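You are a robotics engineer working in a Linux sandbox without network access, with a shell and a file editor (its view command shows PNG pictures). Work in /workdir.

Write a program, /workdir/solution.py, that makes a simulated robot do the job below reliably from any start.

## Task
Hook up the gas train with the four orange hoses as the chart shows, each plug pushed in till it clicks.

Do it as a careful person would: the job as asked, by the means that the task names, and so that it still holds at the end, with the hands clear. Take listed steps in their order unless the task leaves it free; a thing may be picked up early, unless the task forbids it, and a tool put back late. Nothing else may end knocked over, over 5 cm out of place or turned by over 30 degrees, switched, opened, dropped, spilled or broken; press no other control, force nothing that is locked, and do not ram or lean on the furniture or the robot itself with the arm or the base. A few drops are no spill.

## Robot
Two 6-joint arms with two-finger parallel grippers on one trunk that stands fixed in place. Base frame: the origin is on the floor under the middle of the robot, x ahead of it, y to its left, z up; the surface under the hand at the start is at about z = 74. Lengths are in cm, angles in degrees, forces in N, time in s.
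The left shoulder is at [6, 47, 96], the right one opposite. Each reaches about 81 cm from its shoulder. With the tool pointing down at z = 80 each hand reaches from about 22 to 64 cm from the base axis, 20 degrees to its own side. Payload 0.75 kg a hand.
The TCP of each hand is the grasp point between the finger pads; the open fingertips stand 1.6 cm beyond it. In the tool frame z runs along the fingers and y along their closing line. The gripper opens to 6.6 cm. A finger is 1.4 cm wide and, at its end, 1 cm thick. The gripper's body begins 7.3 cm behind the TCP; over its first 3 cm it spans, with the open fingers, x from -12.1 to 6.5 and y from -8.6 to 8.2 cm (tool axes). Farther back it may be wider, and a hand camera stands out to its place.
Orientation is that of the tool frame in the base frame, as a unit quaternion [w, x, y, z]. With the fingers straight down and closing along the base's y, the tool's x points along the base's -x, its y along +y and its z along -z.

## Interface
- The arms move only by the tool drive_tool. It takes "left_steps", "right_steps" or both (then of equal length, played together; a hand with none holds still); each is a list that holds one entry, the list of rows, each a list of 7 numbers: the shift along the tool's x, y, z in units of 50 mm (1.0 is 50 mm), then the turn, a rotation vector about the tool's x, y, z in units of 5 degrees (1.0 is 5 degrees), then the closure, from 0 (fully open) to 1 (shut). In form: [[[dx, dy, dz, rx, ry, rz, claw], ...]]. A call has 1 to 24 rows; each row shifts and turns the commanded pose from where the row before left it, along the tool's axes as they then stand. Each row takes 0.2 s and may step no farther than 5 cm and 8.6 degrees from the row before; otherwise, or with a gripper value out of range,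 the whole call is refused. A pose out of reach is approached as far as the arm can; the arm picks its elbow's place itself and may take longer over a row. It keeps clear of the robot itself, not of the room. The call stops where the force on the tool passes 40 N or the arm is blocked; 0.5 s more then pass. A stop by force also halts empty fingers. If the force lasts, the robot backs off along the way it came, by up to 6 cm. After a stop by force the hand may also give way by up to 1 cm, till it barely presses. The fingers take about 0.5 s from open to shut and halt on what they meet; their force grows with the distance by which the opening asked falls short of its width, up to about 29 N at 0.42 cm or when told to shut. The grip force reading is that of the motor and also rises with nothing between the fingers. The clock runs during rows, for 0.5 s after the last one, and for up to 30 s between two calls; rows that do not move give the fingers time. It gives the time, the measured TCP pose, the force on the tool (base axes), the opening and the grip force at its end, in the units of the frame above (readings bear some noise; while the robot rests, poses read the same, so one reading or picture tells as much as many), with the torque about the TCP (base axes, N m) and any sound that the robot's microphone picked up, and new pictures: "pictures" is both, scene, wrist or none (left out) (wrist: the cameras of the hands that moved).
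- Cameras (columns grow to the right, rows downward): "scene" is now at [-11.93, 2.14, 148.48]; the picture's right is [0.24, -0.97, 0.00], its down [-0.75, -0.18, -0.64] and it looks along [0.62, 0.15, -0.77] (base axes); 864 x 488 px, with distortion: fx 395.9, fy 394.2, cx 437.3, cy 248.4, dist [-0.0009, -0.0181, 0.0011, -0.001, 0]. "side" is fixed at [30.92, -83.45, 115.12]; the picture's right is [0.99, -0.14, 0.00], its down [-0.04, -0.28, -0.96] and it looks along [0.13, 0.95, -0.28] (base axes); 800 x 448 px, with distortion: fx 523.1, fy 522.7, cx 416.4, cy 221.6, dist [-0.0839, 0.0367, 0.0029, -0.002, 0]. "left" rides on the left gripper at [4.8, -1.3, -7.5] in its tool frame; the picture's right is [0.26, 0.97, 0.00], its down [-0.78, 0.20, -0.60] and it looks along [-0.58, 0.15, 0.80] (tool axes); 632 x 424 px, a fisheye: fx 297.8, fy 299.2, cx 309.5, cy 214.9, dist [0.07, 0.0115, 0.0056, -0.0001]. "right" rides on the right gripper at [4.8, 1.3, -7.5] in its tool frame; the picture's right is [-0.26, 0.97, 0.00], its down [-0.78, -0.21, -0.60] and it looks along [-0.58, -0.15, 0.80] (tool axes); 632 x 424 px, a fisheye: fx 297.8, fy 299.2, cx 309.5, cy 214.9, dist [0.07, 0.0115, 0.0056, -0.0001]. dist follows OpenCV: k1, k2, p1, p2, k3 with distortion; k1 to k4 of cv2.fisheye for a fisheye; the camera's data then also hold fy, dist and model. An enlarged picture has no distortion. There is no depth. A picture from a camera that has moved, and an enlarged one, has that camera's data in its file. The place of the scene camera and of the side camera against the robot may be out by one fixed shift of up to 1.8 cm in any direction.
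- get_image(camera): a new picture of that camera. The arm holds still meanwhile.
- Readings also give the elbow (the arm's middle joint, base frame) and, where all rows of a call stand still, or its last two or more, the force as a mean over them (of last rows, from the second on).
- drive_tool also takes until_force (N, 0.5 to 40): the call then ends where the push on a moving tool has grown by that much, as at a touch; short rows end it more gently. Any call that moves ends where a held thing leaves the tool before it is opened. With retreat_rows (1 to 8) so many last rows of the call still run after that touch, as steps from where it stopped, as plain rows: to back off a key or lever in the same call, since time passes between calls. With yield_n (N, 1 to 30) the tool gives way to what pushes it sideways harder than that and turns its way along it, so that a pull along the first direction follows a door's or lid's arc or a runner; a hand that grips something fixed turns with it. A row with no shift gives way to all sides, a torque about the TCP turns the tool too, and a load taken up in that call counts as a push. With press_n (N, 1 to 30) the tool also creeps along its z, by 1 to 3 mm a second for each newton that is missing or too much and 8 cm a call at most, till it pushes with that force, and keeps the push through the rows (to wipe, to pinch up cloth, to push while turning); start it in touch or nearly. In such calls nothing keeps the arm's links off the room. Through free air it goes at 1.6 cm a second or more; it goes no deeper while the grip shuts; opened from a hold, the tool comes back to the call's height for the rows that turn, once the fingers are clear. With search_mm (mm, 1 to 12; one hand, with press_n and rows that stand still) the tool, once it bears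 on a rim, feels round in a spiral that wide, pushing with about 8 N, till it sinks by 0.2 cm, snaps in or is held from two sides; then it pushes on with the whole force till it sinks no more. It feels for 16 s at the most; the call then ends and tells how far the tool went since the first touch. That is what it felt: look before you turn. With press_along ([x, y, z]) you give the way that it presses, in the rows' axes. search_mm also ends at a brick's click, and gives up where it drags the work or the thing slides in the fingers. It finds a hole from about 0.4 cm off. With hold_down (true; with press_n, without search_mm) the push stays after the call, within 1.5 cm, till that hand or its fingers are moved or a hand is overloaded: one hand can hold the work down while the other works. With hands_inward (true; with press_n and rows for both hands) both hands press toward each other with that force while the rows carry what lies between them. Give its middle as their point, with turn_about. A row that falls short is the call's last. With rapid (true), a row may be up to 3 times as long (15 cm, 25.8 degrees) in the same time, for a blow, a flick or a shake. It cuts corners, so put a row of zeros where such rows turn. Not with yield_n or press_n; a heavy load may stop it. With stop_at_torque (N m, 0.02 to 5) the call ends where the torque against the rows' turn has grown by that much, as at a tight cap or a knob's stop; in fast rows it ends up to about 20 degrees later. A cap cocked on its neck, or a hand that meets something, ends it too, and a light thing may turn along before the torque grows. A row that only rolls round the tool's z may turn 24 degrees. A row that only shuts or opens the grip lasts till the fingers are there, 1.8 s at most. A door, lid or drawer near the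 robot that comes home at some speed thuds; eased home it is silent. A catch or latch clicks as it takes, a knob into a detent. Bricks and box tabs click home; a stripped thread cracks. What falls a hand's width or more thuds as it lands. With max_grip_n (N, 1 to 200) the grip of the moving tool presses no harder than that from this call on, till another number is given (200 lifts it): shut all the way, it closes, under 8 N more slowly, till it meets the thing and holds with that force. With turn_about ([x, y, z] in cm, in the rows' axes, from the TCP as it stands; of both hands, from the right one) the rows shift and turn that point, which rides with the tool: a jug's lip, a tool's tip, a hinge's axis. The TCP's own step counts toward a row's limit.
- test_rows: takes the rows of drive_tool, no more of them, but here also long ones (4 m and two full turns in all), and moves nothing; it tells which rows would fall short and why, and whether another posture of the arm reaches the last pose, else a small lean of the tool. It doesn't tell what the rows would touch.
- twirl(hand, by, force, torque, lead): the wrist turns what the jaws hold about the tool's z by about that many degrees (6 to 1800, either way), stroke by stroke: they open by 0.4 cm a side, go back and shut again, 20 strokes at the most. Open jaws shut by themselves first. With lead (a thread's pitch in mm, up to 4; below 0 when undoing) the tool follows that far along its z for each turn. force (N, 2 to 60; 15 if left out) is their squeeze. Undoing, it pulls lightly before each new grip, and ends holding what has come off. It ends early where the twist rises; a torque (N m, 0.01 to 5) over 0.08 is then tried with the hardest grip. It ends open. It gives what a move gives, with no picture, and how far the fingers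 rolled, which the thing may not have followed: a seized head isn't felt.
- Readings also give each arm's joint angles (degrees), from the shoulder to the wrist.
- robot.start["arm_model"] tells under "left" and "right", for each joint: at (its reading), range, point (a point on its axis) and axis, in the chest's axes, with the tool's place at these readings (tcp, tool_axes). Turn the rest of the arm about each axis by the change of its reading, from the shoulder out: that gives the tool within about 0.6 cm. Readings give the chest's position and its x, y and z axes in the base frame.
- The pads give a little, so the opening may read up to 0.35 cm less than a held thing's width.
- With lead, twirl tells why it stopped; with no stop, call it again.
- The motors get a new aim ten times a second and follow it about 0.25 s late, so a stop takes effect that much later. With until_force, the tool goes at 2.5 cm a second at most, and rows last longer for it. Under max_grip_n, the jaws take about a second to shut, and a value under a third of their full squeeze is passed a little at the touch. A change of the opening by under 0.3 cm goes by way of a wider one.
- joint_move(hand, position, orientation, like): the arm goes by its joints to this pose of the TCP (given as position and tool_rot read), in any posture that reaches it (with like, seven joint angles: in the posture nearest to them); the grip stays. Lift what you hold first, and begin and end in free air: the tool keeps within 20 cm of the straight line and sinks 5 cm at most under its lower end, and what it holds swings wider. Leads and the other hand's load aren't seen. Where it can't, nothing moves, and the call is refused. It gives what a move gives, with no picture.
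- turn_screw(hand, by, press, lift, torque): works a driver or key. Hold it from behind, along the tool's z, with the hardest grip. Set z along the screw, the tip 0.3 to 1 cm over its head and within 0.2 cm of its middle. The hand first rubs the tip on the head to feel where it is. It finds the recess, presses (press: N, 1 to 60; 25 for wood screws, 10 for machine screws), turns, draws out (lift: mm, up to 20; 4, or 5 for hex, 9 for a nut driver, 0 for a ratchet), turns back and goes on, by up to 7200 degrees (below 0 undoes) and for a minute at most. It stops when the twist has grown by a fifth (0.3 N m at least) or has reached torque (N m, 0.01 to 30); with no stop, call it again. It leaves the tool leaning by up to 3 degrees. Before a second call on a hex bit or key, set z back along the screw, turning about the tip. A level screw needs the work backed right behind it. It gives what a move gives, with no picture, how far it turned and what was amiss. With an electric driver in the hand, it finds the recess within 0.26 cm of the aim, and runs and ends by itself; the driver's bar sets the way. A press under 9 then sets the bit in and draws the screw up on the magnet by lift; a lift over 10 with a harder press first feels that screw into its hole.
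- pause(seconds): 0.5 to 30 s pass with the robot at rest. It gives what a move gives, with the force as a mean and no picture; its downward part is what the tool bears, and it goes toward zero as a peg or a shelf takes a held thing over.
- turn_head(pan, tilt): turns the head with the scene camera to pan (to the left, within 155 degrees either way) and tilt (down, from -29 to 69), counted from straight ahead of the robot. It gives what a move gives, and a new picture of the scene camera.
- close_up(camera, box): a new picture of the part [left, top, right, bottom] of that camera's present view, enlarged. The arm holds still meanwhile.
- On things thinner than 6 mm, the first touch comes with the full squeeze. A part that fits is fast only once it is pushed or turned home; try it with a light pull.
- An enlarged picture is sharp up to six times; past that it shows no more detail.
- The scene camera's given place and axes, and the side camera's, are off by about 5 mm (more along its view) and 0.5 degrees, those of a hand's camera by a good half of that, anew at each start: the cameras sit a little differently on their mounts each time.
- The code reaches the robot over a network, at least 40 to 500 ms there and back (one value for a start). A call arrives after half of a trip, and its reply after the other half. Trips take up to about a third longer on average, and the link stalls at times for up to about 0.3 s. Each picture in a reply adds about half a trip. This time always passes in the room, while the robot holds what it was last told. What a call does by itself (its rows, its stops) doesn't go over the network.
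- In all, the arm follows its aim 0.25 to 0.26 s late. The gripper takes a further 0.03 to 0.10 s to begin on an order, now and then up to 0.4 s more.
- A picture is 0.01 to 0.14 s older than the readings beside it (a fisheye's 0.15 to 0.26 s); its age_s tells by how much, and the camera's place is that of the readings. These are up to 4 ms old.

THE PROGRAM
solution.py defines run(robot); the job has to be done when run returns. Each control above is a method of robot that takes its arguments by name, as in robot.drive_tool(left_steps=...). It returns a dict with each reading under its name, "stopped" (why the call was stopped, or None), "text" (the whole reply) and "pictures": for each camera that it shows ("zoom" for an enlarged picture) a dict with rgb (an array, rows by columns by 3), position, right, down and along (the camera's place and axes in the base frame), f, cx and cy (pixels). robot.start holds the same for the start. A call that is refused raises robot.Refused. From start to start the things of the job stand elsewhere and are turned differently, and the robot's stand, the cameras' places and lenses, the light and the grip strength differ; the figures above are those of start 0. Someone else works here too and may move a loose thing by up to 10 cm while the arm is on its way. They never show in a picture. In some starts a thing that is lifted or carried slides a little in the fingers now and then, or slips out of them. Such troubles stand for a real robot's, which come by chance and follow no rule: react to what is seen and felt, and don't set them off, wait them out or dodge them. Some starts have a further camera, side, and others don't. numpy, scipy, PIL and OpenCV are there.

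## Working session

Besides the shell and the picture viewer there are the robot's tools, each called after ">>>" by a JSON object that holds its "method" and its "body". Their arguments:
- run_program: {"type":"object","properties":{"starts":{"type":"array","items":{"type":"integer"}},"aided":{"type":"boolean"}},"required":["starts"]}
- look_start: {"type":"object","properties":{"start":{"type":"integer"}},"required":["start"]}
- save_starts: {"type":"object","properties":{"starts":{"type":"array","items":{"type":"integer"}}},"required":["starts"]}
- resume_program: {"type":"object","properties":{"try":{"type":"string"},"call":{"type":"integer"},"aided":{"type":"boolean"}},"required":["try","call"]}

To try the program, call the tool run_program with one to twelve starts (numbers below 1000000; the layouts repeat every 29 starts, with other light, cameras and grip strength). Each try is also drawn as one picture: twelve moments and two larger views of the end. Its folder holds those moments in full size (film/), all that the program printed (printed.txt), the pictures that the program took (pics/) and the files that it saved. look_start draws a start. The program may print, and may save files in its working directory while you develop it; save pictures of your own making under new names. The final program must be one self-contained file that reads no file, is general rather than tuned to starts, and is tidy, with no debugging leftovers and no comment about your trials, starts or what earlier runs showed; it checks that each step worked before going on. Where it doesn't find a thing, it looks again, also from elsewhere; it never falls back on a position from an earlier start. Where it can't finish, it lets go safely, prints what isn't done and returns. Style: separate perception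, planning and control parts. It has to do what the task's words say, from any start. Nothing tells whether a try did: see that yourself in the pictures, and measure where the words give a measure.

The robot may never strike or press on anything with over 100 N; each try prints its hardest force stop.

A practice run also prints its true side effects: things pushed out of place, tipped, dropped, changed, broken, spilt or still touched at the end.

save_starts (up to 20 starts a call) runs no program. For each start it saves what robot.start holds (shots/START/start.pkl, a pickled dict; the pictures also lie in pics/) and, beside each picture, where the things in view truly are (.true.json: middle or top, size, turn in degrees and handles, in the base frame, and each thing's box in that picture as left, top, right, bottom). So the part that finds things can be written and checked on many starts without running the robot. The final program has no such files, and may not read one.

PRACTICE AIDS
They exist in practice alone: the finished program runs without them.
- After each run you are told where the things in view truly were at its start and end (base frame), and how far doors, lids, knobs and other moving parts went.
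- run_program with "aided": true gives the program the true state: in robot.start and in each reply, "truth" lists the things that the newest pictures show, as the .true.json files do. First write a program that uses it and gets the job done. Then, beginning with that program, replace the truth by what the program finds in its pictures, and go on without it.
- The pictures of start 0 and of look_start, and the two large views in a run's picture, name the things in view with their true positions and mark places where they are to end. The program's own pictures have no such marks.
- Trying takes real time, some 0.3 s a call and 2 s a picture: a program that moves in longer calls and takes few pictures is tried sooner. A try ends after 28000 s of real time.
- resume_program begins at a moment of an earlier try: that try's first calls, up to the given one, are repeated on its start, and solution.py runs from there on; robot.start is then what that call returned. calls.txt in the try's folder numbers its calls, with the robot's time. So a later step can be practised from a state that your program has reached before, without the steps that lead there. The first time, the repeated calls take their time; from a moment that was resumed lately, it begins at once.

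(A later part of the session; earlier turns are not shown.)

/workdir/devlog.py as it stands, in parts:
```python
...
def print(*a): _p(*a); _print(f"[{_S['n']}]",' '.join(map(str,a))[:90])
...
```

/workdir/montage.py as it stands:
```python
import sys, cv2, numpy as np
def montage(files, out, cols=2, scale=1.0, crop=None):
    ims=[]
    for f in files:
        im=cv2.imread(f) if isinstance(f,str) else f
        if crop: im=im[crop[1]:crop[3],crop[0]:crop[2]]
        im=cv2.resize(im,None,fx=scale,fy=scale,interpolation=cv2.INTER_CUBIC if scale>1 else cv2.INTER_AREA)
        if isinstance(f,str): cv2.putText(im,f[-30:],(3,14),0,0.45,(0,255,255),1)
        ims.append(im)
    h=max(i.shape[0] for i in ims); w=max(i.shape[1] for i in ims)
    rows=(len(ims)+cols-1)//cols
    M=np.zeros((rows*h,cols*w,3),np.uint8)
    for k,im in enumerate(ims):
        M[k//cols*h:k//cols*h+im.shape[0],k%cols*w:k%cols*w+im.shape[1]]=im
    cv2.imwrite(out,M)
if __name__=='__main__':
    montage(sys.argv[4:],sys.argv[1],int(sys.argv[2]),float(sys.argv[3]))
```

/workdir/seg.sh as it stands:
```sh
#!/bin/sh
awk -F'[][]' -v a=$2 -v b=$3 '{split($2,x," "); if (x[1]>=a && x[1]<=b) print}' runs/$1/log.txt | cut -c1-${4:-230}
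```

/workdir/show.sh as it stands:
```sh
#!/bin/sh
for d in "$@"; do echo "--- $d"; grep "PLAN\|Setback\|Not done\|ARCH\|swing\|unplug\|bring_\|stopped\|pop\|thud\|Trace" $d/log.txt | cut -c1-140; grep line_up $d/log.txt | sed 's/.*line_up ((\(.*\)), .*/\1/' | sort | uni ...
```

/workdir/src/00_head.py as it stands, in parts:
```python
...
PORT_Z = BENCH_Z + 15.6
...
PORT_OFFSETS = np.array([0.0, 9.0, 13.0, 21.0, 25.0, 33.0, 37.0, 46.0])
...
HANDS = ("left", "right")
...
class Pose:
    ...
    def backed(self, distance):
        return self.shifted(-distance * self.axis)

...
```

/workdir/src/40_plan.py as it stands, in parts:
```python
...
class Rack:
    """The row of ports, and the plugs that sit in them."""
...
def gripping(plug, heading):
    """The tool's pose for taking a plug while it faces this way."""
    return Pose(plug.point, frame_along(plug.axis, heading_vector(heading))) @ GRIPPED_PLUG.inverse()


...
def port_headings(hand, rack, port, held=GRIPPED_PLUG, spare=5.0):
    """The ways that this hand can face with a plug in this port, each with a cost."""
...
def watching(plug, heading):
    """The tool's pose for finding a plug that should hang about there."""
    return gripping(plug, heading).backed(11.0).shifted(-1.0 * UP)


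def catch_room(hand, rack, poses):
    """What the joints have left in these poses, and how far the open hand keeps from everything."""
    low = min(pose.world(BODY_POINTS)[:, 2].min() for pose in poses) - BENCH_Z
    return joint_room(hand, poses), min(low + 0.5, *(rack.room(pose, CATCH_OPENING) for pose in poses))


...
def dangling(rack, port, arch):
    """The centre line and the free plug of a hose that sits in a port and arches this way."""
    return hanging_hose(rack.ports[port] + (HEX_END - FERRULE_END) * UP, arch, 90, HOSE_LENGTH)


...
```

>>> {"method": "run_program", "body": {"starts": [17,18,19,20], "aided": true}}

```text
start 17: the program ran to its end; ended at 927 s after 443 calls; force stops 0; side effects: none; picture: runs/033_start17/film.png
truly, at the start (base frame, cm): orange hose middle [38.9, 12.3, 74.4]; hose plug middle [39.7, 27.8, 74.7], turned 177.0 degrees; hose plug middle [38.2, -3.2, 74.7], turned 177.0 degrees; orange hose middle [35.8, 2.3, 74.4]; hose plug middle [35.0, 17.8, 74.7], turned -177.0 degrees; hose plug middle [36.8, -13.1, 74.7], turned -177.0 degrees; orange hose middle [27.6, 6.4, 74.7]; hose plug middle [28.1, 21.8, 74.8], turned -178.0 degrees; hose plug middle [25.5, -9.0, 74.8], turned 169.0 degrees; orange hose middle [28.2, -3.9, 74.4]; hose plug middle [24.2, 11.1, 74.7], turned -165.0 degrees; hose plug middle [31.7, -19.0, 74.7], turned -169.0 degrees; ampoule case middle [33.5, 47.0, 74.9], turned -10.0 degrees
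truly, at the end (base frame, cm): orange hose middle [47.0, 19.2, 98.7]; hose plug middle [47.5, 26.0, 90.9], turned -2.0 degrees; hose plug middle [47.5, 13.0, 90.8], turned -77.0 degrees; orange hose middle [47.4, -3.1, 99.0]; hose plug middle [47.6, 1.0, 90.8], turned -70.0 degrees; hose plug middle [47.4, -7.0, 90.8], turned -64.0 degrees; orange hose middle [47.4, -14.5, 98.9]; hose plug middle [47.4, -11.0, 90.8], turned -44.0 degrees; hose plug middle [47.5, -20.0, 90.8], turned 117.0 degrees; orange hose middle [47.7, 10.6, 98.7]; hose plug middle [47.6, 17.0, 90.9], turned -109.0 degrees; hose plug middle [47.5, 5.0, 90.8], turned 10.0 degrees; ampoule case middle [33.5, 47.0, 74.9], turned -10.0 degrees; brown mailer right inner wall middle [34.8, 56.3, 74.1], turned to 0.0 degrees (shut 90.0, open 0.0); brown mailer right wall top middle [34.8, 59.5, 74.1], turned to 0.0 degrees (shut 90.0, open 0.0); pressure plate middle [45.0, -56.0, 75.1], turned -90.0 degrees
truly, parts that move: brown mailer right inner wall turns from 90 (shut) to 0 (open) degrees: 0 at the start, 0 to 0 on the way, 0 at the end; brown mailer right wall top turns from 90 (shut) to 0 (open) degrees: 0 at the start, 0 to 0 on the way, 0 at the end; brown mailer right front ear turns from 90 (shut) to 0 (open) degrees: -0 at the start, -0 to -0 on the way, -0 at the end
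[46] Setback: forced

start 18: the program ran to its end; ended at 1417 s after 648 calls; force stops 3, the hardest at 47 N; side effects: none; picture: runs/033_start18/film.png
truly, at the start (base frame, cm): orange hose middle [44.8, 11.0, 74.4]; hose plug middle [44.5, 26.5, 74.7], turned -179.0 degrees; hose plug middle [45.0, -4.5, 74.7], turned -179.0 degrees; orange hose middle [36.7, 10.4, 74.4]; hose plug middle [33.1, 25.5, 74.7], turned -166.0 degrees; hose plug middle [40.4, -4.7, 74.7], turned -166.0 degrees; orange hose middle [38.3, -11.7, 74.4]; hose plug middle [36.3, 3.7, 74.7], turned -172.0 degrees; hose plug middle [40.4, -27.1, 74.7], turned -172.0 degrees; orange hose middle [28.7, -7.7, 74.4]; hose plug middle [29.0, 7.8, 74.7], turned 179.0 degrees; hose plug middle [28.4, -23.2, 74.7], turned 179.0 degrees; ampoule case middle [38.5, 47.0, 74.9], turned -10.0 degrees
truly, at the end (base frame, cm): orange hose middle [52.4, -14.9, 98.9]; hose plug middle [52.5, -11.0, 90.8], turned 6.0 degrees; hose plug middle [52.6, -20.0, 90.8], turned 121.0 degrees; orange hose middle [52.0, -2.7, 99.1]; hose plug middle [52.4, 1.0, 90.8], turned 58.0 degrees; hose plug middle [52.5, -7.0, 90.8], turned -22.0 degrees; orange hose middle [51.9, 18.8, 98.7]; hose plug middle [52.6, 26.0, 90.9], turned 28.0 degrees; hose plug middle [52.5, 13.0, 90.8], turned -40.0 degrees; orange hose middle [52.8, 10.8, 98.7]; hose plug middle [52.4, 17.0, 90.8], turned 18.0 degrees; hose plug middle [52.6, 5.0, 90.8], turned 135.0 degrees; ampoule case middle [38.5, 47.0, 74.9], turned -10.0 degrees; brown mailer right inner wall middle [39.8, 56.3, 74.1], turned to 0.0 degrees (shut 90.0, open 0.0); brown mailer right wall top middle [39.8, 59.5, 74.1], turned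 to 0.0 degrees (shut 90.0, open 0.0); brown mailer right front ear middle [31.6, 63.6, 74.1], turned to -0.0 degrees (shut 90.0, open 0.0)
truly, parts that move: brown mailer right inner wall turns from 90 (shut) to 0 (open) degrees: 0 at the start, 0 to 0 on the way, 0 at the end; brown mailer right wall top turns from 90 (shut) to 0 (open) degrees: 0 at the start, 0 to 0 on the way, 0 at the end; brown mailer right front ear turns from 90 (shut) to 0 (open) degrees: -0 at the start, -0 to -0 on the way, -0 at the end
[40] Setback: forced
[146] Setback: stopped in row 4 (left hand): the force on the tool passed its limit at 40 N (the
[148] Setback: stopped in row 4 (left hand): the force on the tool passed its limit at 40 N (the
[291] Setback: stopped in row 4 (left hand): the force on the tool passed its limit at 47 N (the
[409] Setback: a pose was out of reach
[546] Setback: the hand met something

start 19: the program ran to its end; ended at 492 s after 262 calls; force stops 0; side effects: none; picture: runs/033_start19/film.png
truly, at the start (base frame, cm): orange hose middle [38.9, 7.0, 74.4]; hose plug middle [38.9, 22.5, 74.7], turned -180.0 degrees; hose plug middle [39.0, -8.5, 74.7], turned -180.0 degrees; orange hose middle [35.5, 0.5, 74.4]; hose plug middle [33.6, 15.9, 74.7], turned -173.0 degrees; hose plug middle [37.4, -14.9, 74.7], turned -173.0 degrees; orange hose middle [26.6, -0.3, 74.4]; hose plug middle [23.3, 14.8, 74.7], turned -168.0 degrees; hose plug middle [29.9, -15.5, 74.7], turned -168.0 degrees; orange hose middle [29.2, -15.9, 74.4]; hose plug middle [25.1, -1.0, 74.7], turned -165.0 degrees; hose plug middle [33.4, -30.8, 74.7], turned -164.0 degrees
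truly, at the end (base frame, cm): orange hose middle [38.9, 9.1, 92.1]; hose plug middle [31.9, 9.8, 80.2], turned 49.0 degrees; hose plug middle [47.4, 8.0, 90.9], turned 126.0 degrees; orange hose middle [35.5, 0.5, 74.4]; hose plug middle [33.6, 15.9, 74.7], turned -173.0 degrees; hose plug middle [37.4, -14.9, 74.7], turned -173.0 degrees; orange hose middle [46.8, 5.6, 98.8]; hose plug middle [47.5, 12.0, 90.9], turned 10.0 degrees; hose plug middle [47.4, 0.0, 90.8], turned -77.0 degrees; orange hose middle [34.9, -3.5, 75.0]; hose plug middle [31.5, 11.4, 74.9], turned -147.0 degrees; hose plug middle [34.8, -18.9, 74.7], turned 180.0 degrees; ampoule case middle [33.5, 42.0, 74.9], turned -10.0 degrees; brown mailer right inner wall middle [34.8, 51.3, 74.1], turned to 0.0 degrees (shut 90.0, open 0.0); brown mailer right wall top middle [34.8, 54.5, 74.1], turned to 0.0 degrees (shut 90.0, open 0.0); brown mailer right front ear middle [26.6, 58.6, 74.1], turned to -0.0 degrees (shut 90.0, open 0.0)
truly, parts that move: brown mailer right inner wall turns from 90 (shut) to 0 (open) degrees: 0 at the start, 0 to 0 on the way, 0 at the end; brown mailer right wall top turns from 90 (shut) to 0 (open) degrees: 0 at the start, 0 to 0 on the way, 0 at the end; brown mailer right front ear turns from 90 (shut) to 0 (open) degrees: -0 at the start, -0 to -0 on the way, -0 at the end
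[51] Setback: forced
[228] Setback: the plug in the white port of the trap is out of reach
[230] Setback: the plug in the white port of the trap is out of reach
[232] Setback: the plug in the white port of the trap is out of reach
[234] Setback: the plug in the white port of the trap is out of reach
[236] Setback: the plug in the white port of the trap is out of reach
[238] Setback: the plug in the white port of the trap is out of reach
[240] Setback: the plug in the white port of the trap is out of reach
[242] Setback: the plug in the white port of the trap is out of reach
[244] Setback: the plug in the white port of the trap is out of reach
[246] Setback: the plug in the white port of the trap is out of reach
[248] Setback: the plug in the white port of the trap is out of reach
[250] Setback: the plug in the white port of the trap is out of reach
[252] Setback: the plug in the white port of the trap is out of reach
[254] Setback: the plug in the white port of the trap is out of reach
[256] Setback: the plug in the white port of the trap is out of reach
[258] Setback: the plug in the white port of the trap is out of reach
[260] Setback: the plug in the white port of the trap is out of reach
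[262] Setback: the plug in the white port of the trap is out of reach
[262] Not done: the blue port of the gas in is not joined to the white port of the trap.
[262] Not done: the white port of the washer is not joined to the red port of the dryer.
[262] Not done: the white port of the dryer is not joined to the red port of the bubbler.

start 20: the program ran to its end; ended at 1025 s after 484 calls; force stops 0; side effects: none; picture: runs/033_start20/film.png
truly, at the start (base frame, cm): orange hose middle [40.7, 12.8, 74.4]; hose plug middle [40.2, 28.3, 74.7], turned 179.0 degrees; hose plug middle [41.9, -2.7, 74.7], turned -175.0 degrees; orange hose middle [37.3, 1.1, 74.4]; hose plug middle [35.8, 16.6, 74.7], turned -174.0 degrees; hose plug middle [39.0, -14.3, 74.7], turned -174.0 degrees; orange hose middle [32.3, 12.8, 74.4]; hose plug middle [32.5, 28.3, 74.7], turned 179.0 degrees; hose plug middle [32.2, -2.7, 74.7], turned 179.0 degrees; orange hose middle [25.9, -9.7, 74.4]; hose plug middle [24.9, 5.8, 74.7], turned -176.0 degrees; hose plug middle [26.9, -25.1, 74.7], turned -176.0 degrees; ampoule case middle [33.5, 47.0, 74.9], turned -10.0 degrees
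truly, at the end (base frame, cm): orange hose middle [47.0, 20.2, 98.7]; hose plug middle [47.5, 13.0, 90.8], turned -87.0 degrees; hose plug middle [47.4, 26.0, 90.9], turned 178.0 degrees; orange hose middle [47.0, -15.6, 99.0]; hose plug middle [47.5, -11.0, 90.8], turned 64.0 degrees; hose plug middle [47.5, -20.1, 90.8], turned -1.0 degrees; orange hose middle [47.9, -2.7, 99.0]; hose plug middle [47.5, 1.1, 90.8], turned -58.0 degrees; hose plug middle [47.5, -7.0, 90.8], turned -4.0 degrees; orange hose middle [47.3, 10.8, 98.8]; hose plug middle [47.5, 17.0, 90.9], turned -125.0 degrees; hose plug middle [47.4, 5.0, 90.8], turned -42.0 degrees; ampoule case middle [33.5, 47.0, 74.9], turned -10.0 degrees; brown mailer right inner wall middle [34.8, 56.3, 74.1], turned to 0.0 degrees (shut 90.0, open 0.0); brown mailer right wall top middle [34.8, 59.5, 74.1], turned to 0.0 degrees (shut 90.0, open 0.0); brown mailer right front ear middle [26.6, 63.6, 74.1], turned to -0.0 degrees (shut 90.0, open 0.0)
truly, parts that move: brown mailer right inner wall turns from 90 (shut) to 0 (open) degrees: 0 at the start, 0 to 0 on the way, 0 at the end; brown mailer right wall top turns from 90 (shut) to 0 (open) degrees: 0 at the start, 0 to 0 on the way, 0 at the end; brown mailer right front ear turns from 90 (shut) to 0 (open) degrees: -0 at the start, -0 to -0 on the way, -0 at the end
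[45] Setback: forced
[373] Setback: the hand met something
```

```bash
cd /workdir; ./show.sh runs/033_start1[89] runs/033_start20 | grep -v "is out of reach" | cut -c1-135
```

```text
--- runs/033_start18
[  3     5s] PLAN (4, 5) left heading -15 arch -132.0 pinch [ 29.48 -16.74  74.37] long 23.5 hd 83 tip 0 lean 0 open 2.8 cpu 3.2
[ 40    90s] Setback: forced
[ 50   116s] PLAN (1, 3) right heading 20 arch 132.0 pinch [39.57 10.37 74.37] long 23.5 hd -67 tip 0 lean 0 open 2.8 cpu 2.9
[108   236s] ARCH 132
[146   308s]     l [51.65 16.29 92.46] F[ 4 -1 -4] w1.39 q[ 48  26  99 -76  42  99] ['stopped in row 4 (left hand): the force on the to
[146   308s] Setback: stopped in row 4 (left hand): the force on the tool passed its limit at 40 N (the readings are from after the sto
[148   311s]     l [51.27 16.31 92.63] F[-1  3  0] w1.4 q[ 48  25  99 -74  42  97] ['stopped in row 4 (left hand): the force on the too
[148   311s] Setback: stopped in row 4 (left hand): the force on the tool passed its limit at 40 N (the readings are from after the sto
[157   328s] ARCH 129
[157   328s] == swing_forward [3, 129]
[173   366s] ARCH -180
[206   432s] PLAN (4, 5) right heading 10 arch 132.0 pinch [33.22 20.   74.37] long 23.5 hd -86 tip 0 lean 0 open 2.8 cpu 2.3
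[257   541s] ARCH 114
[291   618s]     l [49.4   0.11 92.12] F[-5  4  1] w3.01 q[ 62  47  63 -68  58  92] ['stopped in row 4 (left hand): the force on the to
[291   618s] Setback: stopped in row 4 (left hand): the force on the tool passed its limit at 47 N (the readings are from after the sto
[297   628s] PLAN (0, 2) left heading 5 arch -120.0 pinch [ 38.76 -20.55  74.37] long 23.5 hd 114 tip 0 lean 0 open 2.8 cpu 2.7
[353   748s] ARCH -93
[353   748s] == swing_forward [0, -93]
[371   791s] ARCH -96
[371   791s] == swing_forward [0, -96]
[392   839s] ARCH -96
[392   839s] == swing_forward [0, -96]
[409   883s] Setback: a pose was out of reach
[416   896s] ARCH -96
[416   896s] == swing_forward [0, -96]
[434   939s] ARCH -96
[434   939s] == swing_forward [0, -96]
[452   981s] ARCH -96
[452   981s] == swing_forward [0, -96]
[470  1025s] ARCH -96
[470  1025s] == swing_forward [0, -96]
[488  1067s] ARCH -96
[488  1067s] == swing_forward [0, -96]
[506  1110s] ARCH -108
[540  1180s] PLAN (6, 7) right heading 0 arch 125.0 pinch [44.36 20.31 74.37] long 22.5 hd -79 tip 0 lean 0 open 2.8 cpu 2.2
[546  1195s] Setback: the hand met something
[552  1205s] PLAN (6, 7) right heading 0 arch 125.0 pinch [44.04 22.28 74.37] long 24.5 hd -82 tip 0 lean 20 open 2.8 cpu 2.5
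[613  1337s] ARCH 153
     10 0.22, 0.0;
--- runs/033_start19
[  3     5s] PLAN (4, 5) left heading -20 arch -132.0 pinch [ 32.95 -26.34  74.37] long 23.5 hd 102 tip 0 lean 0 open 2.8 cpu 3.2
[ 51   104s] Setback: forced
[ 61   128s] PLAN (1, 3) left heading -10 arch -132.0 pinch [ 28.05 -11.38  74.37] long 24.5 hd 116 tip 0 lean 8 open 2.8 cpu 2.9
[118   236s] ARCH -105
[118   236s] == swing_forward [1, -105]
[136   272s] ARCH -126
[170   338s] PLAN (0, 2) right heading 20 arch 132.0 pinch [38.35 14.96 74.37] long 22.5 hd -79 tip 0 lean 13 open 2.8 cpu 3.4
[228   446s] ARCH 174
[228   446s] == swing_forward [2, 174]
[230   449s] ARCH 174
[230   449s] == swing_forward [2, 174]
[232   452s] ARCH 174
[232   452s] == swing_forward [2, 174]
[234   455s] ARCH 174
[234   455s] == swing_forward [2, 174]
[236   458s] ARCH 174
[236   458s] == swing_forward [2, 174]
[238   460s] ARCH 174
[238   460s] == swing_forward [2, 174]
[240   463s] ARCH 174
[240   463s] == swing_forward [2, 174]
[242   466s] ARCH 174
[242   466s] == swing_forward [2, 174]
[244   468s] ARCH 174
[244   468s] == swing_forward [2, 174]
[246   471s] ARCH 174
[246   471s] == swing_forward [2, 174]
[248   474s] ARCH 174
[248   474s] == swing_forward [2, 174]
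[250   476s] ARCH 174
[250   476s] == swing_forward [2, 174]
[252   479s] ARCH 174
[252   479s] == swing_forward [2, 174]
[254   481s] ARCH 174
[254   481s] == swing_forward [2, 174]
[256   484s] ARCH 174
[256   484s] == swing_forward [2, 174]
[258   486s] ARCH 174
[258   486s] == swing_forward [2, 174]
[260   489s] ARCH 174
[260   489s] == swing_forward [2, 174]
[262   492s] ARCH 174
[262   492s] == swing_forward [2, 174]
[262   492s] Not done: the blue port of the gas in is not joined to the white port of the trap.
[262   492s] Not done: the white port of the washer is not joined to the red port of the dryer.
[262   492s] Not done: the white port of the dryer is not joined to the red port of the bubbler.
      4 0.22, 0.0;
--- runs/033_start20
[  3     5s] PLAN (1, 3) right heading 20 arch 132.0 pinch [32.99 22.65 74.37] long 23.5 hd -80 tip 0 lean 0 open 2.8 cpu 3.3
[ 45   100s] Setback: forced
[ 55   126s] PLAN (4, 5) left heading -15 arch -132.0 pinch [32.93 -6.3  74.37] long 23.5 hd 76 tip 0 lean 0 open 2.8 cpu 2.3
[107   232s] ARCH -84
[107   232s] == swing_forward [4, -84]
[128   279s] ARCH -135
[162   348s] PLAN (6, 7) right heading 5 arch 130.0 pinch [34.87  9.89 74.37] long 22.5 hd -89 tip 0 lean 0 open 2.8 cpu 5.0
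[216   460s] ARCH 111
[216   460s] == swing_forward [7, 111]
[235   506s] ARCH 123
[268   575s] PLAN (1, 3) left heading -5 arch -130.0 pinch [ 25.68 -19.07  74.37] long 23.5 hd 87 tip 0 lean 13 open 2.8 cpu 5.0
[331   708s] ARCH -156
[365   780s] PLAN (0, 2) right heading 35 arch 132.0 pinch [39.84 20.59 74.37] long 21.5 hd -80 tip 0 lean 13 open 2.8 cpu 2.4
[373   798s] Setback: the hand met something
[379   807s] PLAN (0, 2) right heading 35 arch 132.0 pinch [39.01  9.19 74.37] long 17.5 hd 92 tip 0 lean -8 open 2.8 cpu 1.5
[447   950s] ARCH 132
      9 0.22, 0.0;      1 0.44, 0.0;
```

```bash
cd /workdir && ./seg.sh 033_start18 128 152 190
```

```text
[128   280s] PlugFinder locate [52.83 16.1  93.12] [ 0.21  0.07 -0.98] s0.54 d[ 0.32  0.02 -0.13] true [52.1, 16.7, 92.8] yaw -56.0 tilt 11
[128   280s] PortFinder locate [52.63 16.41 90.18] [-0.07 -0.07  1.  ] s0.65 d[ 0.02 -0.   -0.09] 
[128   280s] sight nose(ahead,left,up) [ 0.36 -0.14  0.57] tilt [ 4. -0.] held [0.4  0.03 0.32] [9. 1.]
[129   284s]     l [51.5  16.09 94.1 ] F[-4  4  0] w1.39 q[ 48  24  99 -76  43 100] 
[130   284s] PlugFinder locate [52.41 16.18 93.14] [ 0.21  0.05 -0.98] s0.58 d[-0.1   0.03  0.05] true [52.0, 16.8, 92.7] yaw -56.0 tilt 11
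[130   284s] PortFinder locate [52.64 16.42 90.18] [-0.07 -0.07  1.  ] s0.64 d[ 0.02  0.01 -0.07] 
[130   284s] sight nose(ahead,left,up) [ 0.24 -0.07  0.5 ] tilt [ 4. -0.] held [0.38 0.02 0.31] [10.  1.]
[130   284s] line_up ((0.22, 0.0), np.float64(0.49834673893885134))
[130   284s] == push_home [np.float64(0.49834673893885134)]
[131   287s]     l [51.58 16.02 93.64] F[-2  1  1] w1.39 q[ 48  25  99 -77  43 100] 
[132   288s]     l [51.59 16.19 93.1 ] F[0 0 3] w1.39 q[ 48  25  99 -77  43 100] 
[133   290s]     l [51.59 16.21 93.05] F[0 0 5] w1.39 q[ 48  25  99 -77  43 101] 
[134   291s]     l [51.62 16.23 92.97] F[2 0 7] w1.39 q[ 48  25  99 -77  43 100] 
[135   292s]     l [51.62 16.25 92.84] F[ 3 -2  8] w1.39 q[ 48  25  99 -77  43 101] 
[136   293s]     l [51.63 16.26 92.81] F[ 2 -1 12] w1.39 q[ 48  25  99 -77  43 101] 
[137   294s]     l [51.63 16.27 92.79] F[ 3 -1 13] w1.39 q[ 48  25  99 -76  43 100] 
[138   296s]     l [51.65 16.28 92.75] F[ 5 -2 17] w1.39 q[ 48  26  99 -76  43 101] 
[139   297s]     l [51.68 16.29 92.71] F[ 3  2 16] w1.39 q[ 48  26  99 -76  43 100] 
[140   298s]     l [51.7  16.29 92.66] F[ 4 -2 19] w1.38 q[ 48  26  99 -76  42 100] 
[141   299s]     l [51.69 16.34 92.62] F[ 6 -1 21] w1.38 q[ 48  26  99 -76  42 101] 
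[142   300s]     l [51.7  16.35 92.59] F[ 3  1 24] w1.38 q[ 48  26  99 -76  42 100] 
[143   301s]     l [51.69 16.34 92.55] F[ 4 -1 25] w1.38 q[ 48  26  99 -76  42 100] 
[144   302s]     l [51.73 16.38 92.48] F[ 5 -1 25] w1.38 q[ 48  26  99 -75  42 100] 
[145   306s]     l [51.66 16.26 92.38] F[ 10  -4 -13] w1.38 q[ 48  26  99 -76  42 100] 
[146   308s]     l [51.65 16.29 92.46] F[ 4 -1 -4] w1.39 q[ 48  26  99 -76  42  99] ['stopped in row 4 (left hand): the force on the tool passed its limit at 40 N (the readings are from afte
[146   308s] Setback: stopped in row 4 (left hand): the force on the tool passed its limit at 40 N (the readings are from after the stop); the commanded pose is now the measured one
[146   308s] == recover [1]
[147   309s]     l [51.69 16.29 92.48] F[ 14  -8 -13] w1.39 q[ 47  26  98 -73  42  96] 
[148   311s]     l [51.27 16.31 92.63] F[-1  3  0] w1.4 q[ 48  25  99 -74  42  97] ['stopped in row 4 (left hand): the force on the tool passed its limit at 40 N (the readings are from after
[148   311s] Setback: stopped in row 4 (left hand): the force on the tool passed its limit at 40 N (the readings are from after the stop); the commanded pose is now the measured one
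[148   311s] == recover [2]
[149   313s]     l [51.32 16.29 92.73] F[  8  -4 -10] w1.39 q[ 48  25  98 -70  42  93] 
[150   317s]     l [43.2  14.95 84.47] F[-4  5  2] w1.39 q[ 56  29 107 -72  44 108] 
[151   318s]     l [43.22 14.95 84.44] F[-2  4  2] w1.39 q[ 56  29 107 -72  44 108] 
[152   319s]     l [43.31 14.88 84.46] F[-2  3  3] w2.65 q[ 56  29 107 -72  44 108] 
```

```bash
cd /workdir && ./seg.sh 033_start18 112 128 170 | grep -v "Finder" ; echo; ./seg.sh 033_start18 274 293 170 | grep -v Finder;  echo; ./seg.sh 033_start18 353 372 170
```

```text
[112   248s]     l [39.36 14.28 86.08] F[-2  4  2] w5.01 q[ 63  26 111 -73  52 112] 
[114   252s]     l [42.59 15.1  83.55] F[-3  4  1] w5.01 q[ 57  30 108 -72  44 109] 
[116   257s]     l [42.66 15.07 83.48] F[-2  3  2] w1.4 q[ 57  30 108 -71  44 108] 
[116   257s] == plug_in [1, 0]
[117   260s]     l [46.88 16.72 94.87] F[ 0  0 -3] w1.4 q[ 52  17 108 -77  44 105] 
[118   262s]     l [47.8  16.63 95.96] F[ 1 -2 -2] w1.4 q[ 51  16 107 -79  42 107] 
[119   262s] sight nose(ahead,left,up) [-3.64  0.12  2.6 ] tilt [-1. -4.] held [0.25 0.15 0.18] [4. 0.]
[120   266s]     l [50.89 16.17 96.32] F[-4  4  1] w1.4 q[ 49  21 101 -80  44 104] 
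[121   266s] sight nose(ahead,left,up) [0.03 0.01 2.64] tilt [ 3. -1.] held [0.65 0.08 0.33] [6. 0.]
[122   270s]     l [51.19 16.15 94.67] F[-5  5  0] w1.39 q[ 48  23 100 -78  43 101] 
[123   272s]     l [51.16 16.17 94.66] F[-4  3  1] w1.4 q[ 48  23 100 -77  43 101] 
[124   272s] sight nose(ahead,left,up) [-0.22  0.04  1.04] tilt [ 2. -0.] held [0.29 0.02 0.27] [7. 1.]
[125   276s]     l [51.65 16.29 94.  ] F[-4  4  0] w1.39 q[ 48  24  99 -77  43 101] 
[126   276s] sight nose(ahead,left,up) [0.26 0.11 0.37] tilt [3. 0.] held [0.3  0.04 0.28] [9. 1.]
[127   280s]     l [51.6  16.03 94.2 ] F[-4  4  1] w1.39 q[ 48  24  99 -77  43 100] 
[128   280s] sight nose(ahead,left,up) [ 0.36 -0.14  0.57] tilt [ 4. -0.] held [0.4  0.03 0.32] [9. 1.]

[274   589s]     l [51.86  0.38 93.69] F[-5  7  1] w1.38 q[ 59  48  59 -69  57  90] 
[275   589s] sight nose(ahead,left,up) [ 0.1  -0.04  0.24] tilt [-1.  1.] held [-0.06  0.12  0.12] [-2. -0.]
[276   593s]     l [51.99  0.39 94.32] F[-2  4  1] w1.38 q[ 59  48  59 -69  57  90] 
[277   593s] sight nose(ahead,left,up) [ 0.27 -0.02  0.89] tilt [-0. -0.] held [-0.06  0.11  0.12] [-1. -0.]
[278   597s]     l [51.81  0.46 93.81] F[-4  5  2] w1.38 q[ 59  48  60 -69  57  90] 
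[279   597s] sight nose(ahead,left,up) [0.07 0.06 0.41] tilt [0. 0.] held [-0.05  0.1   0.12] [-1. -0.]
[280   601s]     l [52.02  0.36 94.02] F[-2  4  2] w1.38 q[ 59  48  59 -69  57  90] 
[281   601s] sight nose(ahead,left,up) [ 0.31 -0.02  0.64] tilt [0. 0.] held [-0.05  0.11  0.11] [-1. -0.]
[281   601s] line_up ((0.22, 0.0), np.float64(0.6402474863646725))
[281   601s] == push_home [np.float64(0.6402474863646725)]
[282   605s]     l [52.07  0.38 92.99] F[-5 11  2] w1.38 q[ 59  49  59 -69  57  90] 
[283   606s]     l [52.1   0.39 92.79] F[-6  6  4] w1.38 q[ 59  49  58 -69  57  90] 
[284   607s]     l [52.11  0.4  92.54] F[-3  6  7] w1.38 q[ 59  50  58 -69  57  90] 
[285   609s]     l [52.11  0.42 92.46] F[ 1 -3  9] w1.38 q[ 59  50  58 -68  57  90] 
[286   610s]     l [52.12  0.43 92.44] F[ 2 -1 10] w1.38 q[ 59  50  58 -68  57  90] 
[287   611s]     l [52.16  0.46 91.98] F[ 1 -2  9] w1.38 q[ 59  50  58 -68  57  90] ['heard: snap']
[288   612s]     l [52.17  0.46 91.97] F[ 4 -3 14] w1.38 q[ 59  50  58 -68  57  90] 
[289   614s]     l [52.16  0.41 91.95] F[-5  6  3] w1.36 q[ 59  50  58 -68  57  90] 
[290   616s]     l [52.16  0.39 91.85] F[-5  6  1] w2.65 q[ 59  50  58 -68  57  90] 
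[291   618s]     l [49.4   0.11 92.12] F[-5  4  1] w3.01 q[ 62  47  63 -68  58  92] ['stopped in row 4 (left hand): the force on the tool passed its limit at 47 N (the re
[291   618s] Setback: stopped in row 4 (left hand): the force on the tool passed its limit at 47 N (the readings are from after the stop); the commanded pose is now the m
[291   618s] == recover [1]
[292   619s]     l [50.99  0.88 91.61] F[-4  6  0] w2.73 q[ 60  48  62 -69  57  92] 
[293   620s]     l [45.38  0.6  93.87] F[ 5 -8 -3] w2.73 q[ 65  42  70 -68  62  94] 

[353   748s] OPEN [2, 6, 7]
[353   748s] == finish_link [0, 2]
[353   748s] ARCH -93
[353   748s] == swing_forward [0, -93]
[354   756s]     l [44.23 25.65 96.23] F[0 0 1] w2.64 q[ 46   2 128 -89  39 116] 
[355   757s]     l [45.48 25.52 94.82] F[-4  2  1] w2.64 q[ 44   6 126 -92  37 118] 
[356   757s] PlugFinder find [52.72 25.01 91.43] [ 0.02  0.08 -1.  ] s0.46 d[-0.03 -0.34 -0.11] true [52.5, 26.0, 90.8] yaw 46.0 tilt 1
[356   757s] == take_plug [0]
[357   761s]     l [48.16 24.97 94.29] F[-4  2  2] w2.64 q[ 42  10 122 -97  36 122] 
[358   761s] PlugFinder find [52.8  25.01 91.33] [-0.03  0.08 -1.  ] s0.48 d[ 0.09  0.   -0.1 ] true [52.5, 26.0, 90.8] yaw 46.0 tilt 1
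[359   766s]     l [52.22 24.83 91.87] F[-4  1  1] w2.64 q[  38   18  116 -101   33  123] 
[360   766s] PlugFinder find [52.89 25.09 91.15] [ 0.06  0.07 -1.  ] s0.44 d[ 0.08  0.08 -0.18] true [52.5, 26.0, 90.8] yaw 46.0 tilt 1
[361   771s]     l [52.48 25.24 91.96] F[-9  5  3] w1.53 q[  37   18  115 -100   33  122] 
[362   773s]     l [52.53 25.22 91.8 ] F[-5  2  4] w1.48 q[  33   16  119 -119   24  133] 
[363   775s]     l [52.52 25.13 91.71] F[-6  2  5] w1.38 q[  28   15  121 -152   18  157] 
[364   777s]     l [52.52 25.17 91.72] F[ 1  0 12] w1.37 q[  28   15  121 -152   17  156] 
[365   779s]     l [52.5  25.12 91.72] F[-3  2  4] w1.37 q[  28   15  121 -153   18  157] 
[366   781s]     l [52.5  25.1  91.72] F[-2  1  2] w2.67 q[  28   15  121 -154   18  158] 
[367   782s]     l [46.95 27.   94.85] F[ 5 -1 -2] w2.67 q[  30    2  132 -144   16  150] 
[368   788s]     l [ 27.75  43.08 103.28] F[-3  1 -4] w2.67 q[ 12 -26 120  -2  86  12] 
[369   789s]     l [ 27.6   42.98 103.34] F[-2 -1 -2] w2.67 q[ 11 -26 120   0  87  10] 
[371   791s] OPEN [6, 7]
[371   791s] == finish_link [0, 2]
[371   791s] ARCH -96
[371   791s] == swing_forward [0, -96]
[372   797s]     l [44.36 25.61 96.45] F[1 0 2] w2.67 q[ 46   2 128 -90  39 117] 
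```

```bash
cd /workdir && cat > t_x.py <<'E'
from dev import *
r=Rack(np.array([[47.5,21-o,PORT_Z] for o in PORT_OFFSETS])); r.plugged={1,3,2}
for x0 in (46.5,47.5):
  r.ports[:,0]=x0
  line,plug=dangling(r,2,174); print(plug.point)
  for h in HANDS:
    print(h,'port0',[hd for c,hd in port_headings(h,r,0)],'port2',[hd for c,hd in port_headings(h,r,2)],[hd for c,hd in port_headings(h,r,2,spare=12)])
    for hd in range(-70,71,10):
        pose=gripping(plug,hd); print('  ',hd,[np.round(catch_room(h,r,[p]),1).tolist() for p in (pose,pose.backed(4.5),watching(plug,hd))])
E
python3 t_x.py; ls runs/033_start18/pics | awk 'NR%12==0' | tr '\n' ' '; grep -n "close_up scene\|close_up.*scene" runs/033_start18/calls.txt | head -30
```

```text
[30.5   9.68 80.67]
left port0 [-60, -55, -50, -45, -20, -15, -10, -5, 0, 5, 10, 15, 20, 25, 30, 35, 40, 45] port2 [-10, -5, 0, 5, 10, 15, 20, 25, 30, 35, 40] [-10, -5, 0, 5, 10, 15, 20, 25, 30, 35]
   -70 [[28.1, 2.3], [28.7, 3.7], [30.7, 3.7]]
   -60 [[21.8, 2.4], [21.6, 2.3], [20.5, 3.5]]
   -50 [[-2.1, 2.2], [-1.5, 1.1], [0.2, 3.3]]
   -40 [[-0.2, 1.0], [4.4, 1.2], [12.0, 3.5]]
   -30 [[17.8, 0.1], [18.0, 1.0], [20.3, 3.2]]
   -20 [[23.3, -0.2], [25.6, 1.3], [30.7, 3.2]]
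   -10 [[31.2, -0.2], [34.8, 1.5], [41.1, 3.2]]
   0 [[39.5, -0.3], [44.6, 1.4], [50.0, 3.2]]
   10 [[35.5, -0.2], [39.4, 1.2], [42.7, 3.2]]
   20 [[31.0, -0.3], [33.6, 0.9], [34.8, 3.2]]
   30 [[26.1, 0.1], [27.2, 0.8], [26.3, 3.2]]
   40 [[20.8, 1.0], [20.4, 0.9], [16.3, 3.2]]
   50 [[15.2, 2.1], [12.7, 1.1], [0.8, 2.5]]
   60 [[9.1, 2.3], [2.8, 2.2], [-7.7, 2.7]]
   70 [[2.1, 2.1], [-10.2, 3.4], [-12.7, 3.2]]
right port0 [] port2 [5, 10, 15, 20, 25, 30, 35, 40] [5, 10, 15, 20, 25, 30, 35]
   -70 [[-11.1, 2.3], [-10.9, 3.7], [-13.4, 3.7]]
   -60 [[-10.7, 2.4], [-8.6, 2.3], [-8.1, 3.5]]
   -50 [[-10.3, 2.2], [-8.1, 1.1], [-5.8, 3.3]]
   -40 [[-10.0, 1.0], [-7.6, 1.2], [-5.1, 3.5]]
   -30 [[-9.7, 0.1], [-7.1, 1.0], [-4.7, 3.2]]
   -20 [[-9.5, -0.2], [-6.8, 1.3], [-4.7, 3.2]]
   -10 [[-4.2, -0.2], [-4.3, 1.5], [-4.7, 3.2]]
   0 [[9.8, -0.3], [14.2, 1.4], [18.3, 3.2]]
   10 [[16.9, -0.2], [22.6, 1.2], [28.8, 3.2]]
   20 [[21.9, -0.3], [28.6, 0.9], [36.3, 3.2]]
   30 [[19.8, 0.1], [21.6, 0.8], [24.8, 3.2]]
   40 [[9.3, 1.0], [10.8, 0.9], [13.3, 3.2]]
   50 [[1.9, 2.1], [3.6, 1.1], [5.7, 2.5]]
   60 [[2.7, 2.3], [4.8, 2.2], [5.2, 2.7]]
   70 [[9.9, 2.1], [12.2, 3.4], [15.5, 3.2]]
[31.5   9.68 80.67]
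left port0 [-60, -55, -50, -45, -20, -15, -10, -5, 0, 5, 10, 15, 20, 25, 30, 35, 40, 45] port2 [-10, -5, 0, 5, 10, 15, 20, 25, 30, 35, 40] [-10, -5, 0, 5, 10, 15, 20, 25, 30, 35]
   -70 [[27.9, 3.0], [28.6, 4.5], [30.9, 4.4]]
   -60 [[22.0, 2.4], [21.3, 3.3], [20.7, 3.5]]
   -50 [[0.7, 2.4], [2.0, 2.1], [5.1, 3.3]]
   -40 [[-1.1, 2.0], [3.1, 1.2], [10.9, 3.7]]
   -30 [[16.8, 1.1], [17.0, 1.4], [19.0, 3.6]]
   -20 [[22.5, 0.6], [24.6, 1.3], [29.5, 3.7]]
   -10 [[30.4, 0.4], [33.9, 1.5], [40.1, 3.6]]
   0 [[39.2, 0.6], [43.9, 1.4], [49.9, 3.5]]
   10 [[35.2, 0.4], [39.2, 1.2], [42.6, 3.7]]
   20 [[30.6, 0.6], [33.3, 0.9], [34.7, 3.6]]
   30 [[25.7, 1.1], [26.9, 1.2], [26.1, 3.5]]
   40 [[20.3, 2.0], [19.9, 0.9], [15.9, 3.2]]
   50 [[14.6, 2.4], [12.0, 1.7], [-1.0, 2.6]]
   60 [[8.3, 2.3], [1.4, 3.2], [-7.2, 2.7]]
   70 [[0.8, 3.0], [-10.2, 4.0], [-12.2, 4.2]]
right port0 [] port2 [5, 10, 15, 20, 25, 30, 35, 40] [10, 15, 20, 25, 30, 35]
   -70 [[-11.1, 3.0], [-10.6, 4.5], [-13.0, 4.4]]
   -60 [[-10.7, 2.4], [-8.6, 3.3], [-7.7, 3.5]]
   -50 [[-10.3, 2.4], [-8.1, 2.1], [-5.8, 3.3]]
   -40 [[-10.0, 2.0], [-7.6, 1.2], [-5.1, 3.7]]
   -30 [[-9.7, 1.1], [-7.1, 1.4], [-4.7, 3.6]]
   -20 [[-9.5, 0.6], [-6.8, 1.3], [-4.7, 3.7]]
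   -10 [[-6.3, 0.4], [-6.5, 1.5], [-4.7, 3.6]]
   0 [[9.3, 0.6], [13.9, 1.4], [18.2, 3.5]]
   10 [[16.5, 0.4], [22.4, 1.2], [28.7, 3.7]]
   20 [[21.6, 0.6], [28.3, 0.9], [36.2, 3.6]]
   30 [[19.0, 1.1], [20.8, 1.2], [23.9, 3.5]]
   40 [[8.4, 2.0], [9.8, 0.9], [12.3, 3.2]]
   50 [[1.0, 2.4], [2.6, 1.7], [4.7, 2.6]]
   60 [[2.3, 2.3], [4.4, 3.2], [7.0, 2.7]]
   70 [[9.9, 3.0], [12.3, 4.0], [15.6, 4.2]]
003_zoom.png 030_zoom.png 064_scene.png 078_left.png 108_zoom.png 133_zoom.png 151_zoom.png 190_zoom.png 210_zoom.png 239_scene.png 260_zoom.png 280_zoom.png 307_zoom.png 320_zoom.png 347_right.png 375_zoom.png 401_zoom.png 422_zoom.png 446_zoom.png 479_scene.png 498_zoom.png 519_zoom.png 539_zoom.png 559_zoom.png 586_scene.png 602_left.png 624_zoom.png 643_zoom.png 666_zoom.png 681_zoom.png 
```

```bash
cd /workdir && rm -f v/a.png && python3 - <<'E'
from dev import *
import os
fs=sorted(glob.glob('runs/033_start18/pics/*_scene.png')); print([os.path.basename(f)[:3] for f in fs])
ims=[]
for f in fs:
    n=int(os.path.basename(f)[:3])
    if 370<n<560:
        z=f'runs/033_start18/pics/{n+1:03d}_zoom.png'
        if os.path.exists(z): im=cv2.imread(z); h,w=im.shape[:2]; ims.append(cv2.resize(im[:int(h*.8),int(w*.1):int(w*.7)],(600,450)))
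print(len(ims)); cv2.imwrite('v/a.png',np.hstack([ims[0],ims[-1]]))
E
```

```text
['000', '002', '064', '132', '186', '204', '239', '294', '336', '395', '414', '436', '461', '479', '497', '515', '533', '551', '586', '598', '660', '696']
9
```

View /workdir/v/a.png

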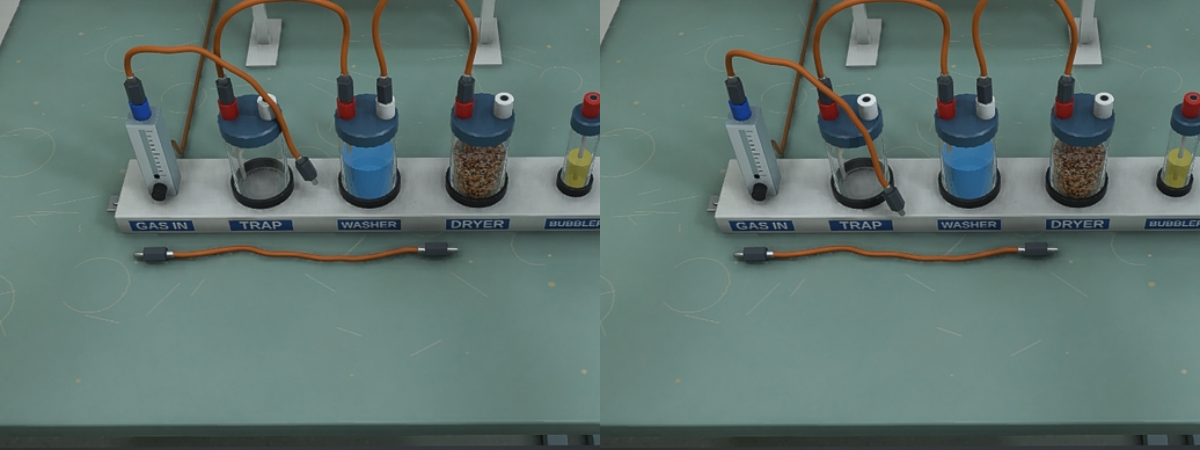

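```bash
cd /workdir && ./seg.sh 033_start18 340 512 200 | grep "ARCH\|true\|w1\.[0-9]" | sed 's/.*\(true.*\)/\1/' | awk '/true/{if($0!=p)print; p=$0; next} /ARCH/{print; next} {match($0,/w1.*/); print "      " substr($0,RSTART,60)}' | head -70
```

```text
      w1.55 q[ 40  19 113 -94  40 117] 
      w1.55 q[ 40  19 113 -94  40 118] 
      w1.55 q[ 40  20 113 -94  40 118] 
      w1.55 q[ 40  20 113 -94  40 118] 
      w1.55 q[ 40  20 113 -94  40 117] 
      w1.55 q[ 40  20 113 -93  40 117] 
      w1.55 q[ 40  20 113 -93  40 117] ['heard: snap']
      w1.55 q[ 40  20 113 -93  40 118] 
      w1.55 q[ 40  20 113 -93  40 117] 
[353   748s] ARCH -93
true [52.5, 26.0, 90.8] yaw 46.0 tilt 1
      w1.53 q[  37   18  115 -100   33  122] 
      w1.48 q[  33   16  119 -119   24  133] 
      w1.38 q[  28   15  121 -152   18  157] 
      w1.37 q[  28   15  121 -152   17  156] 
      w1.37 q[  28   15  121 -153   18  157] 
[371   791s] ARCH -96
true [52.5, 25.9, 90.9] yaw 43.0 tilt 2
      w1.54 q[  37   18  116 -103   33  126] 
      w1.53 q[  33   16  120 -123   24  137] 
      w1.41 q[  28   15  121 -154   18  159] 
      w1.37 q[  26   15  122 -175   17  174] 
      w1.37 q[  26   15  121 -175   16  174] 
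      w1.37 q[  26   15  121 -175   16  174] 
      w1.37 q[  26   15  121 -175   16  174] 
      w1.37 q[  30   16  120 -136   20  144] 
[392   839s] ARCH -96
true [52.5, 25.9, 90.9] yaw 48.0 tilt 3
true [52.5, 25.9, 90.9] yaw 48.0 tilt 2
      w1.45 q[  37   18  116 -102   33  126] 
      w1.4 q[  33   16  119 -120   25  134] 
      w1.39 q[  29   15  121 -149   18  153] 
      w1.39 q[  29   15  121 -146   17  150] 
      w1.39 q[  29   15  121 -146   17  150] 
[416   896s] ARCH -96
true [52.5, 25.9, 90.9] yaw 45.0 tilt 3
      w1.53 q[  38   18  116 -101   34  123] 
      w1.43 q[  34   16  119 -118   25  130] 
      w1.37 q[  29   15  121 -146   18  149] 
      w1.37 q[  29   15  121 -147   17  150] 
      w1.37 q[  28   15  121 -148   16  151] 
[434   939s] ARCH -96
true [52.5, 25.9, 90.9] yaw 44.0 tilt 3
      w1.51 q[  37   18  117 -102   33  126] 
      w1.44 q[  33   16  120 -120   24  134] 
      w1.38 q[  29   15  121 -149   17  153] 
      w1.38 q[  28   15  121 -149   17  153] 
      w1.38 q[  28   15  121 -150   17  153] 
[452   981s] ARCH -96
      w1.56 q[  37   18  116 -102   32  126] 
      w1.47 q[  33   16  119 -120   24  134] 
      w1.39 q[  28   15  121 -150   17  154] 
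      w1.39 q[  28   15  121 -152   17  156] 
      w1.39 q[  28   15  121 -150   16  155] 
[470  1025s] ARCH -96
true [52.5, 25.9, 90.9] yaw 45.0 tilt 3
      w1.53 q[  38   18  116 -101   34  123] 
      w1.5 q[  34   16  119 -116   25  129] 
      w1.38 q[  29   15  120 -142   18  145] 
      w1.38 q[  29   15  121 -144   17  147] 
      w1.38 q[  29   15  120 -145   16  148] 
[488  1067s] ARCH -96
true [52.5, 25.9, 90.9] yaw 43.0 tilt 3
      w1.54 q[  37   18  116 -102   32  125] 
      w1.53 q[  33   16  119 -120   24  134] 
      w1.52 q[  29   15  121 -149   18  153] 
      w1.52 q[  28   15  121 -150   17  154] 
      w1.52 q[  28   15  121 -151   17  155] 
[506  1110s] ARCH -108
true [47.5, 10.8, 80.2] yaw -60.0 tilt 20
```

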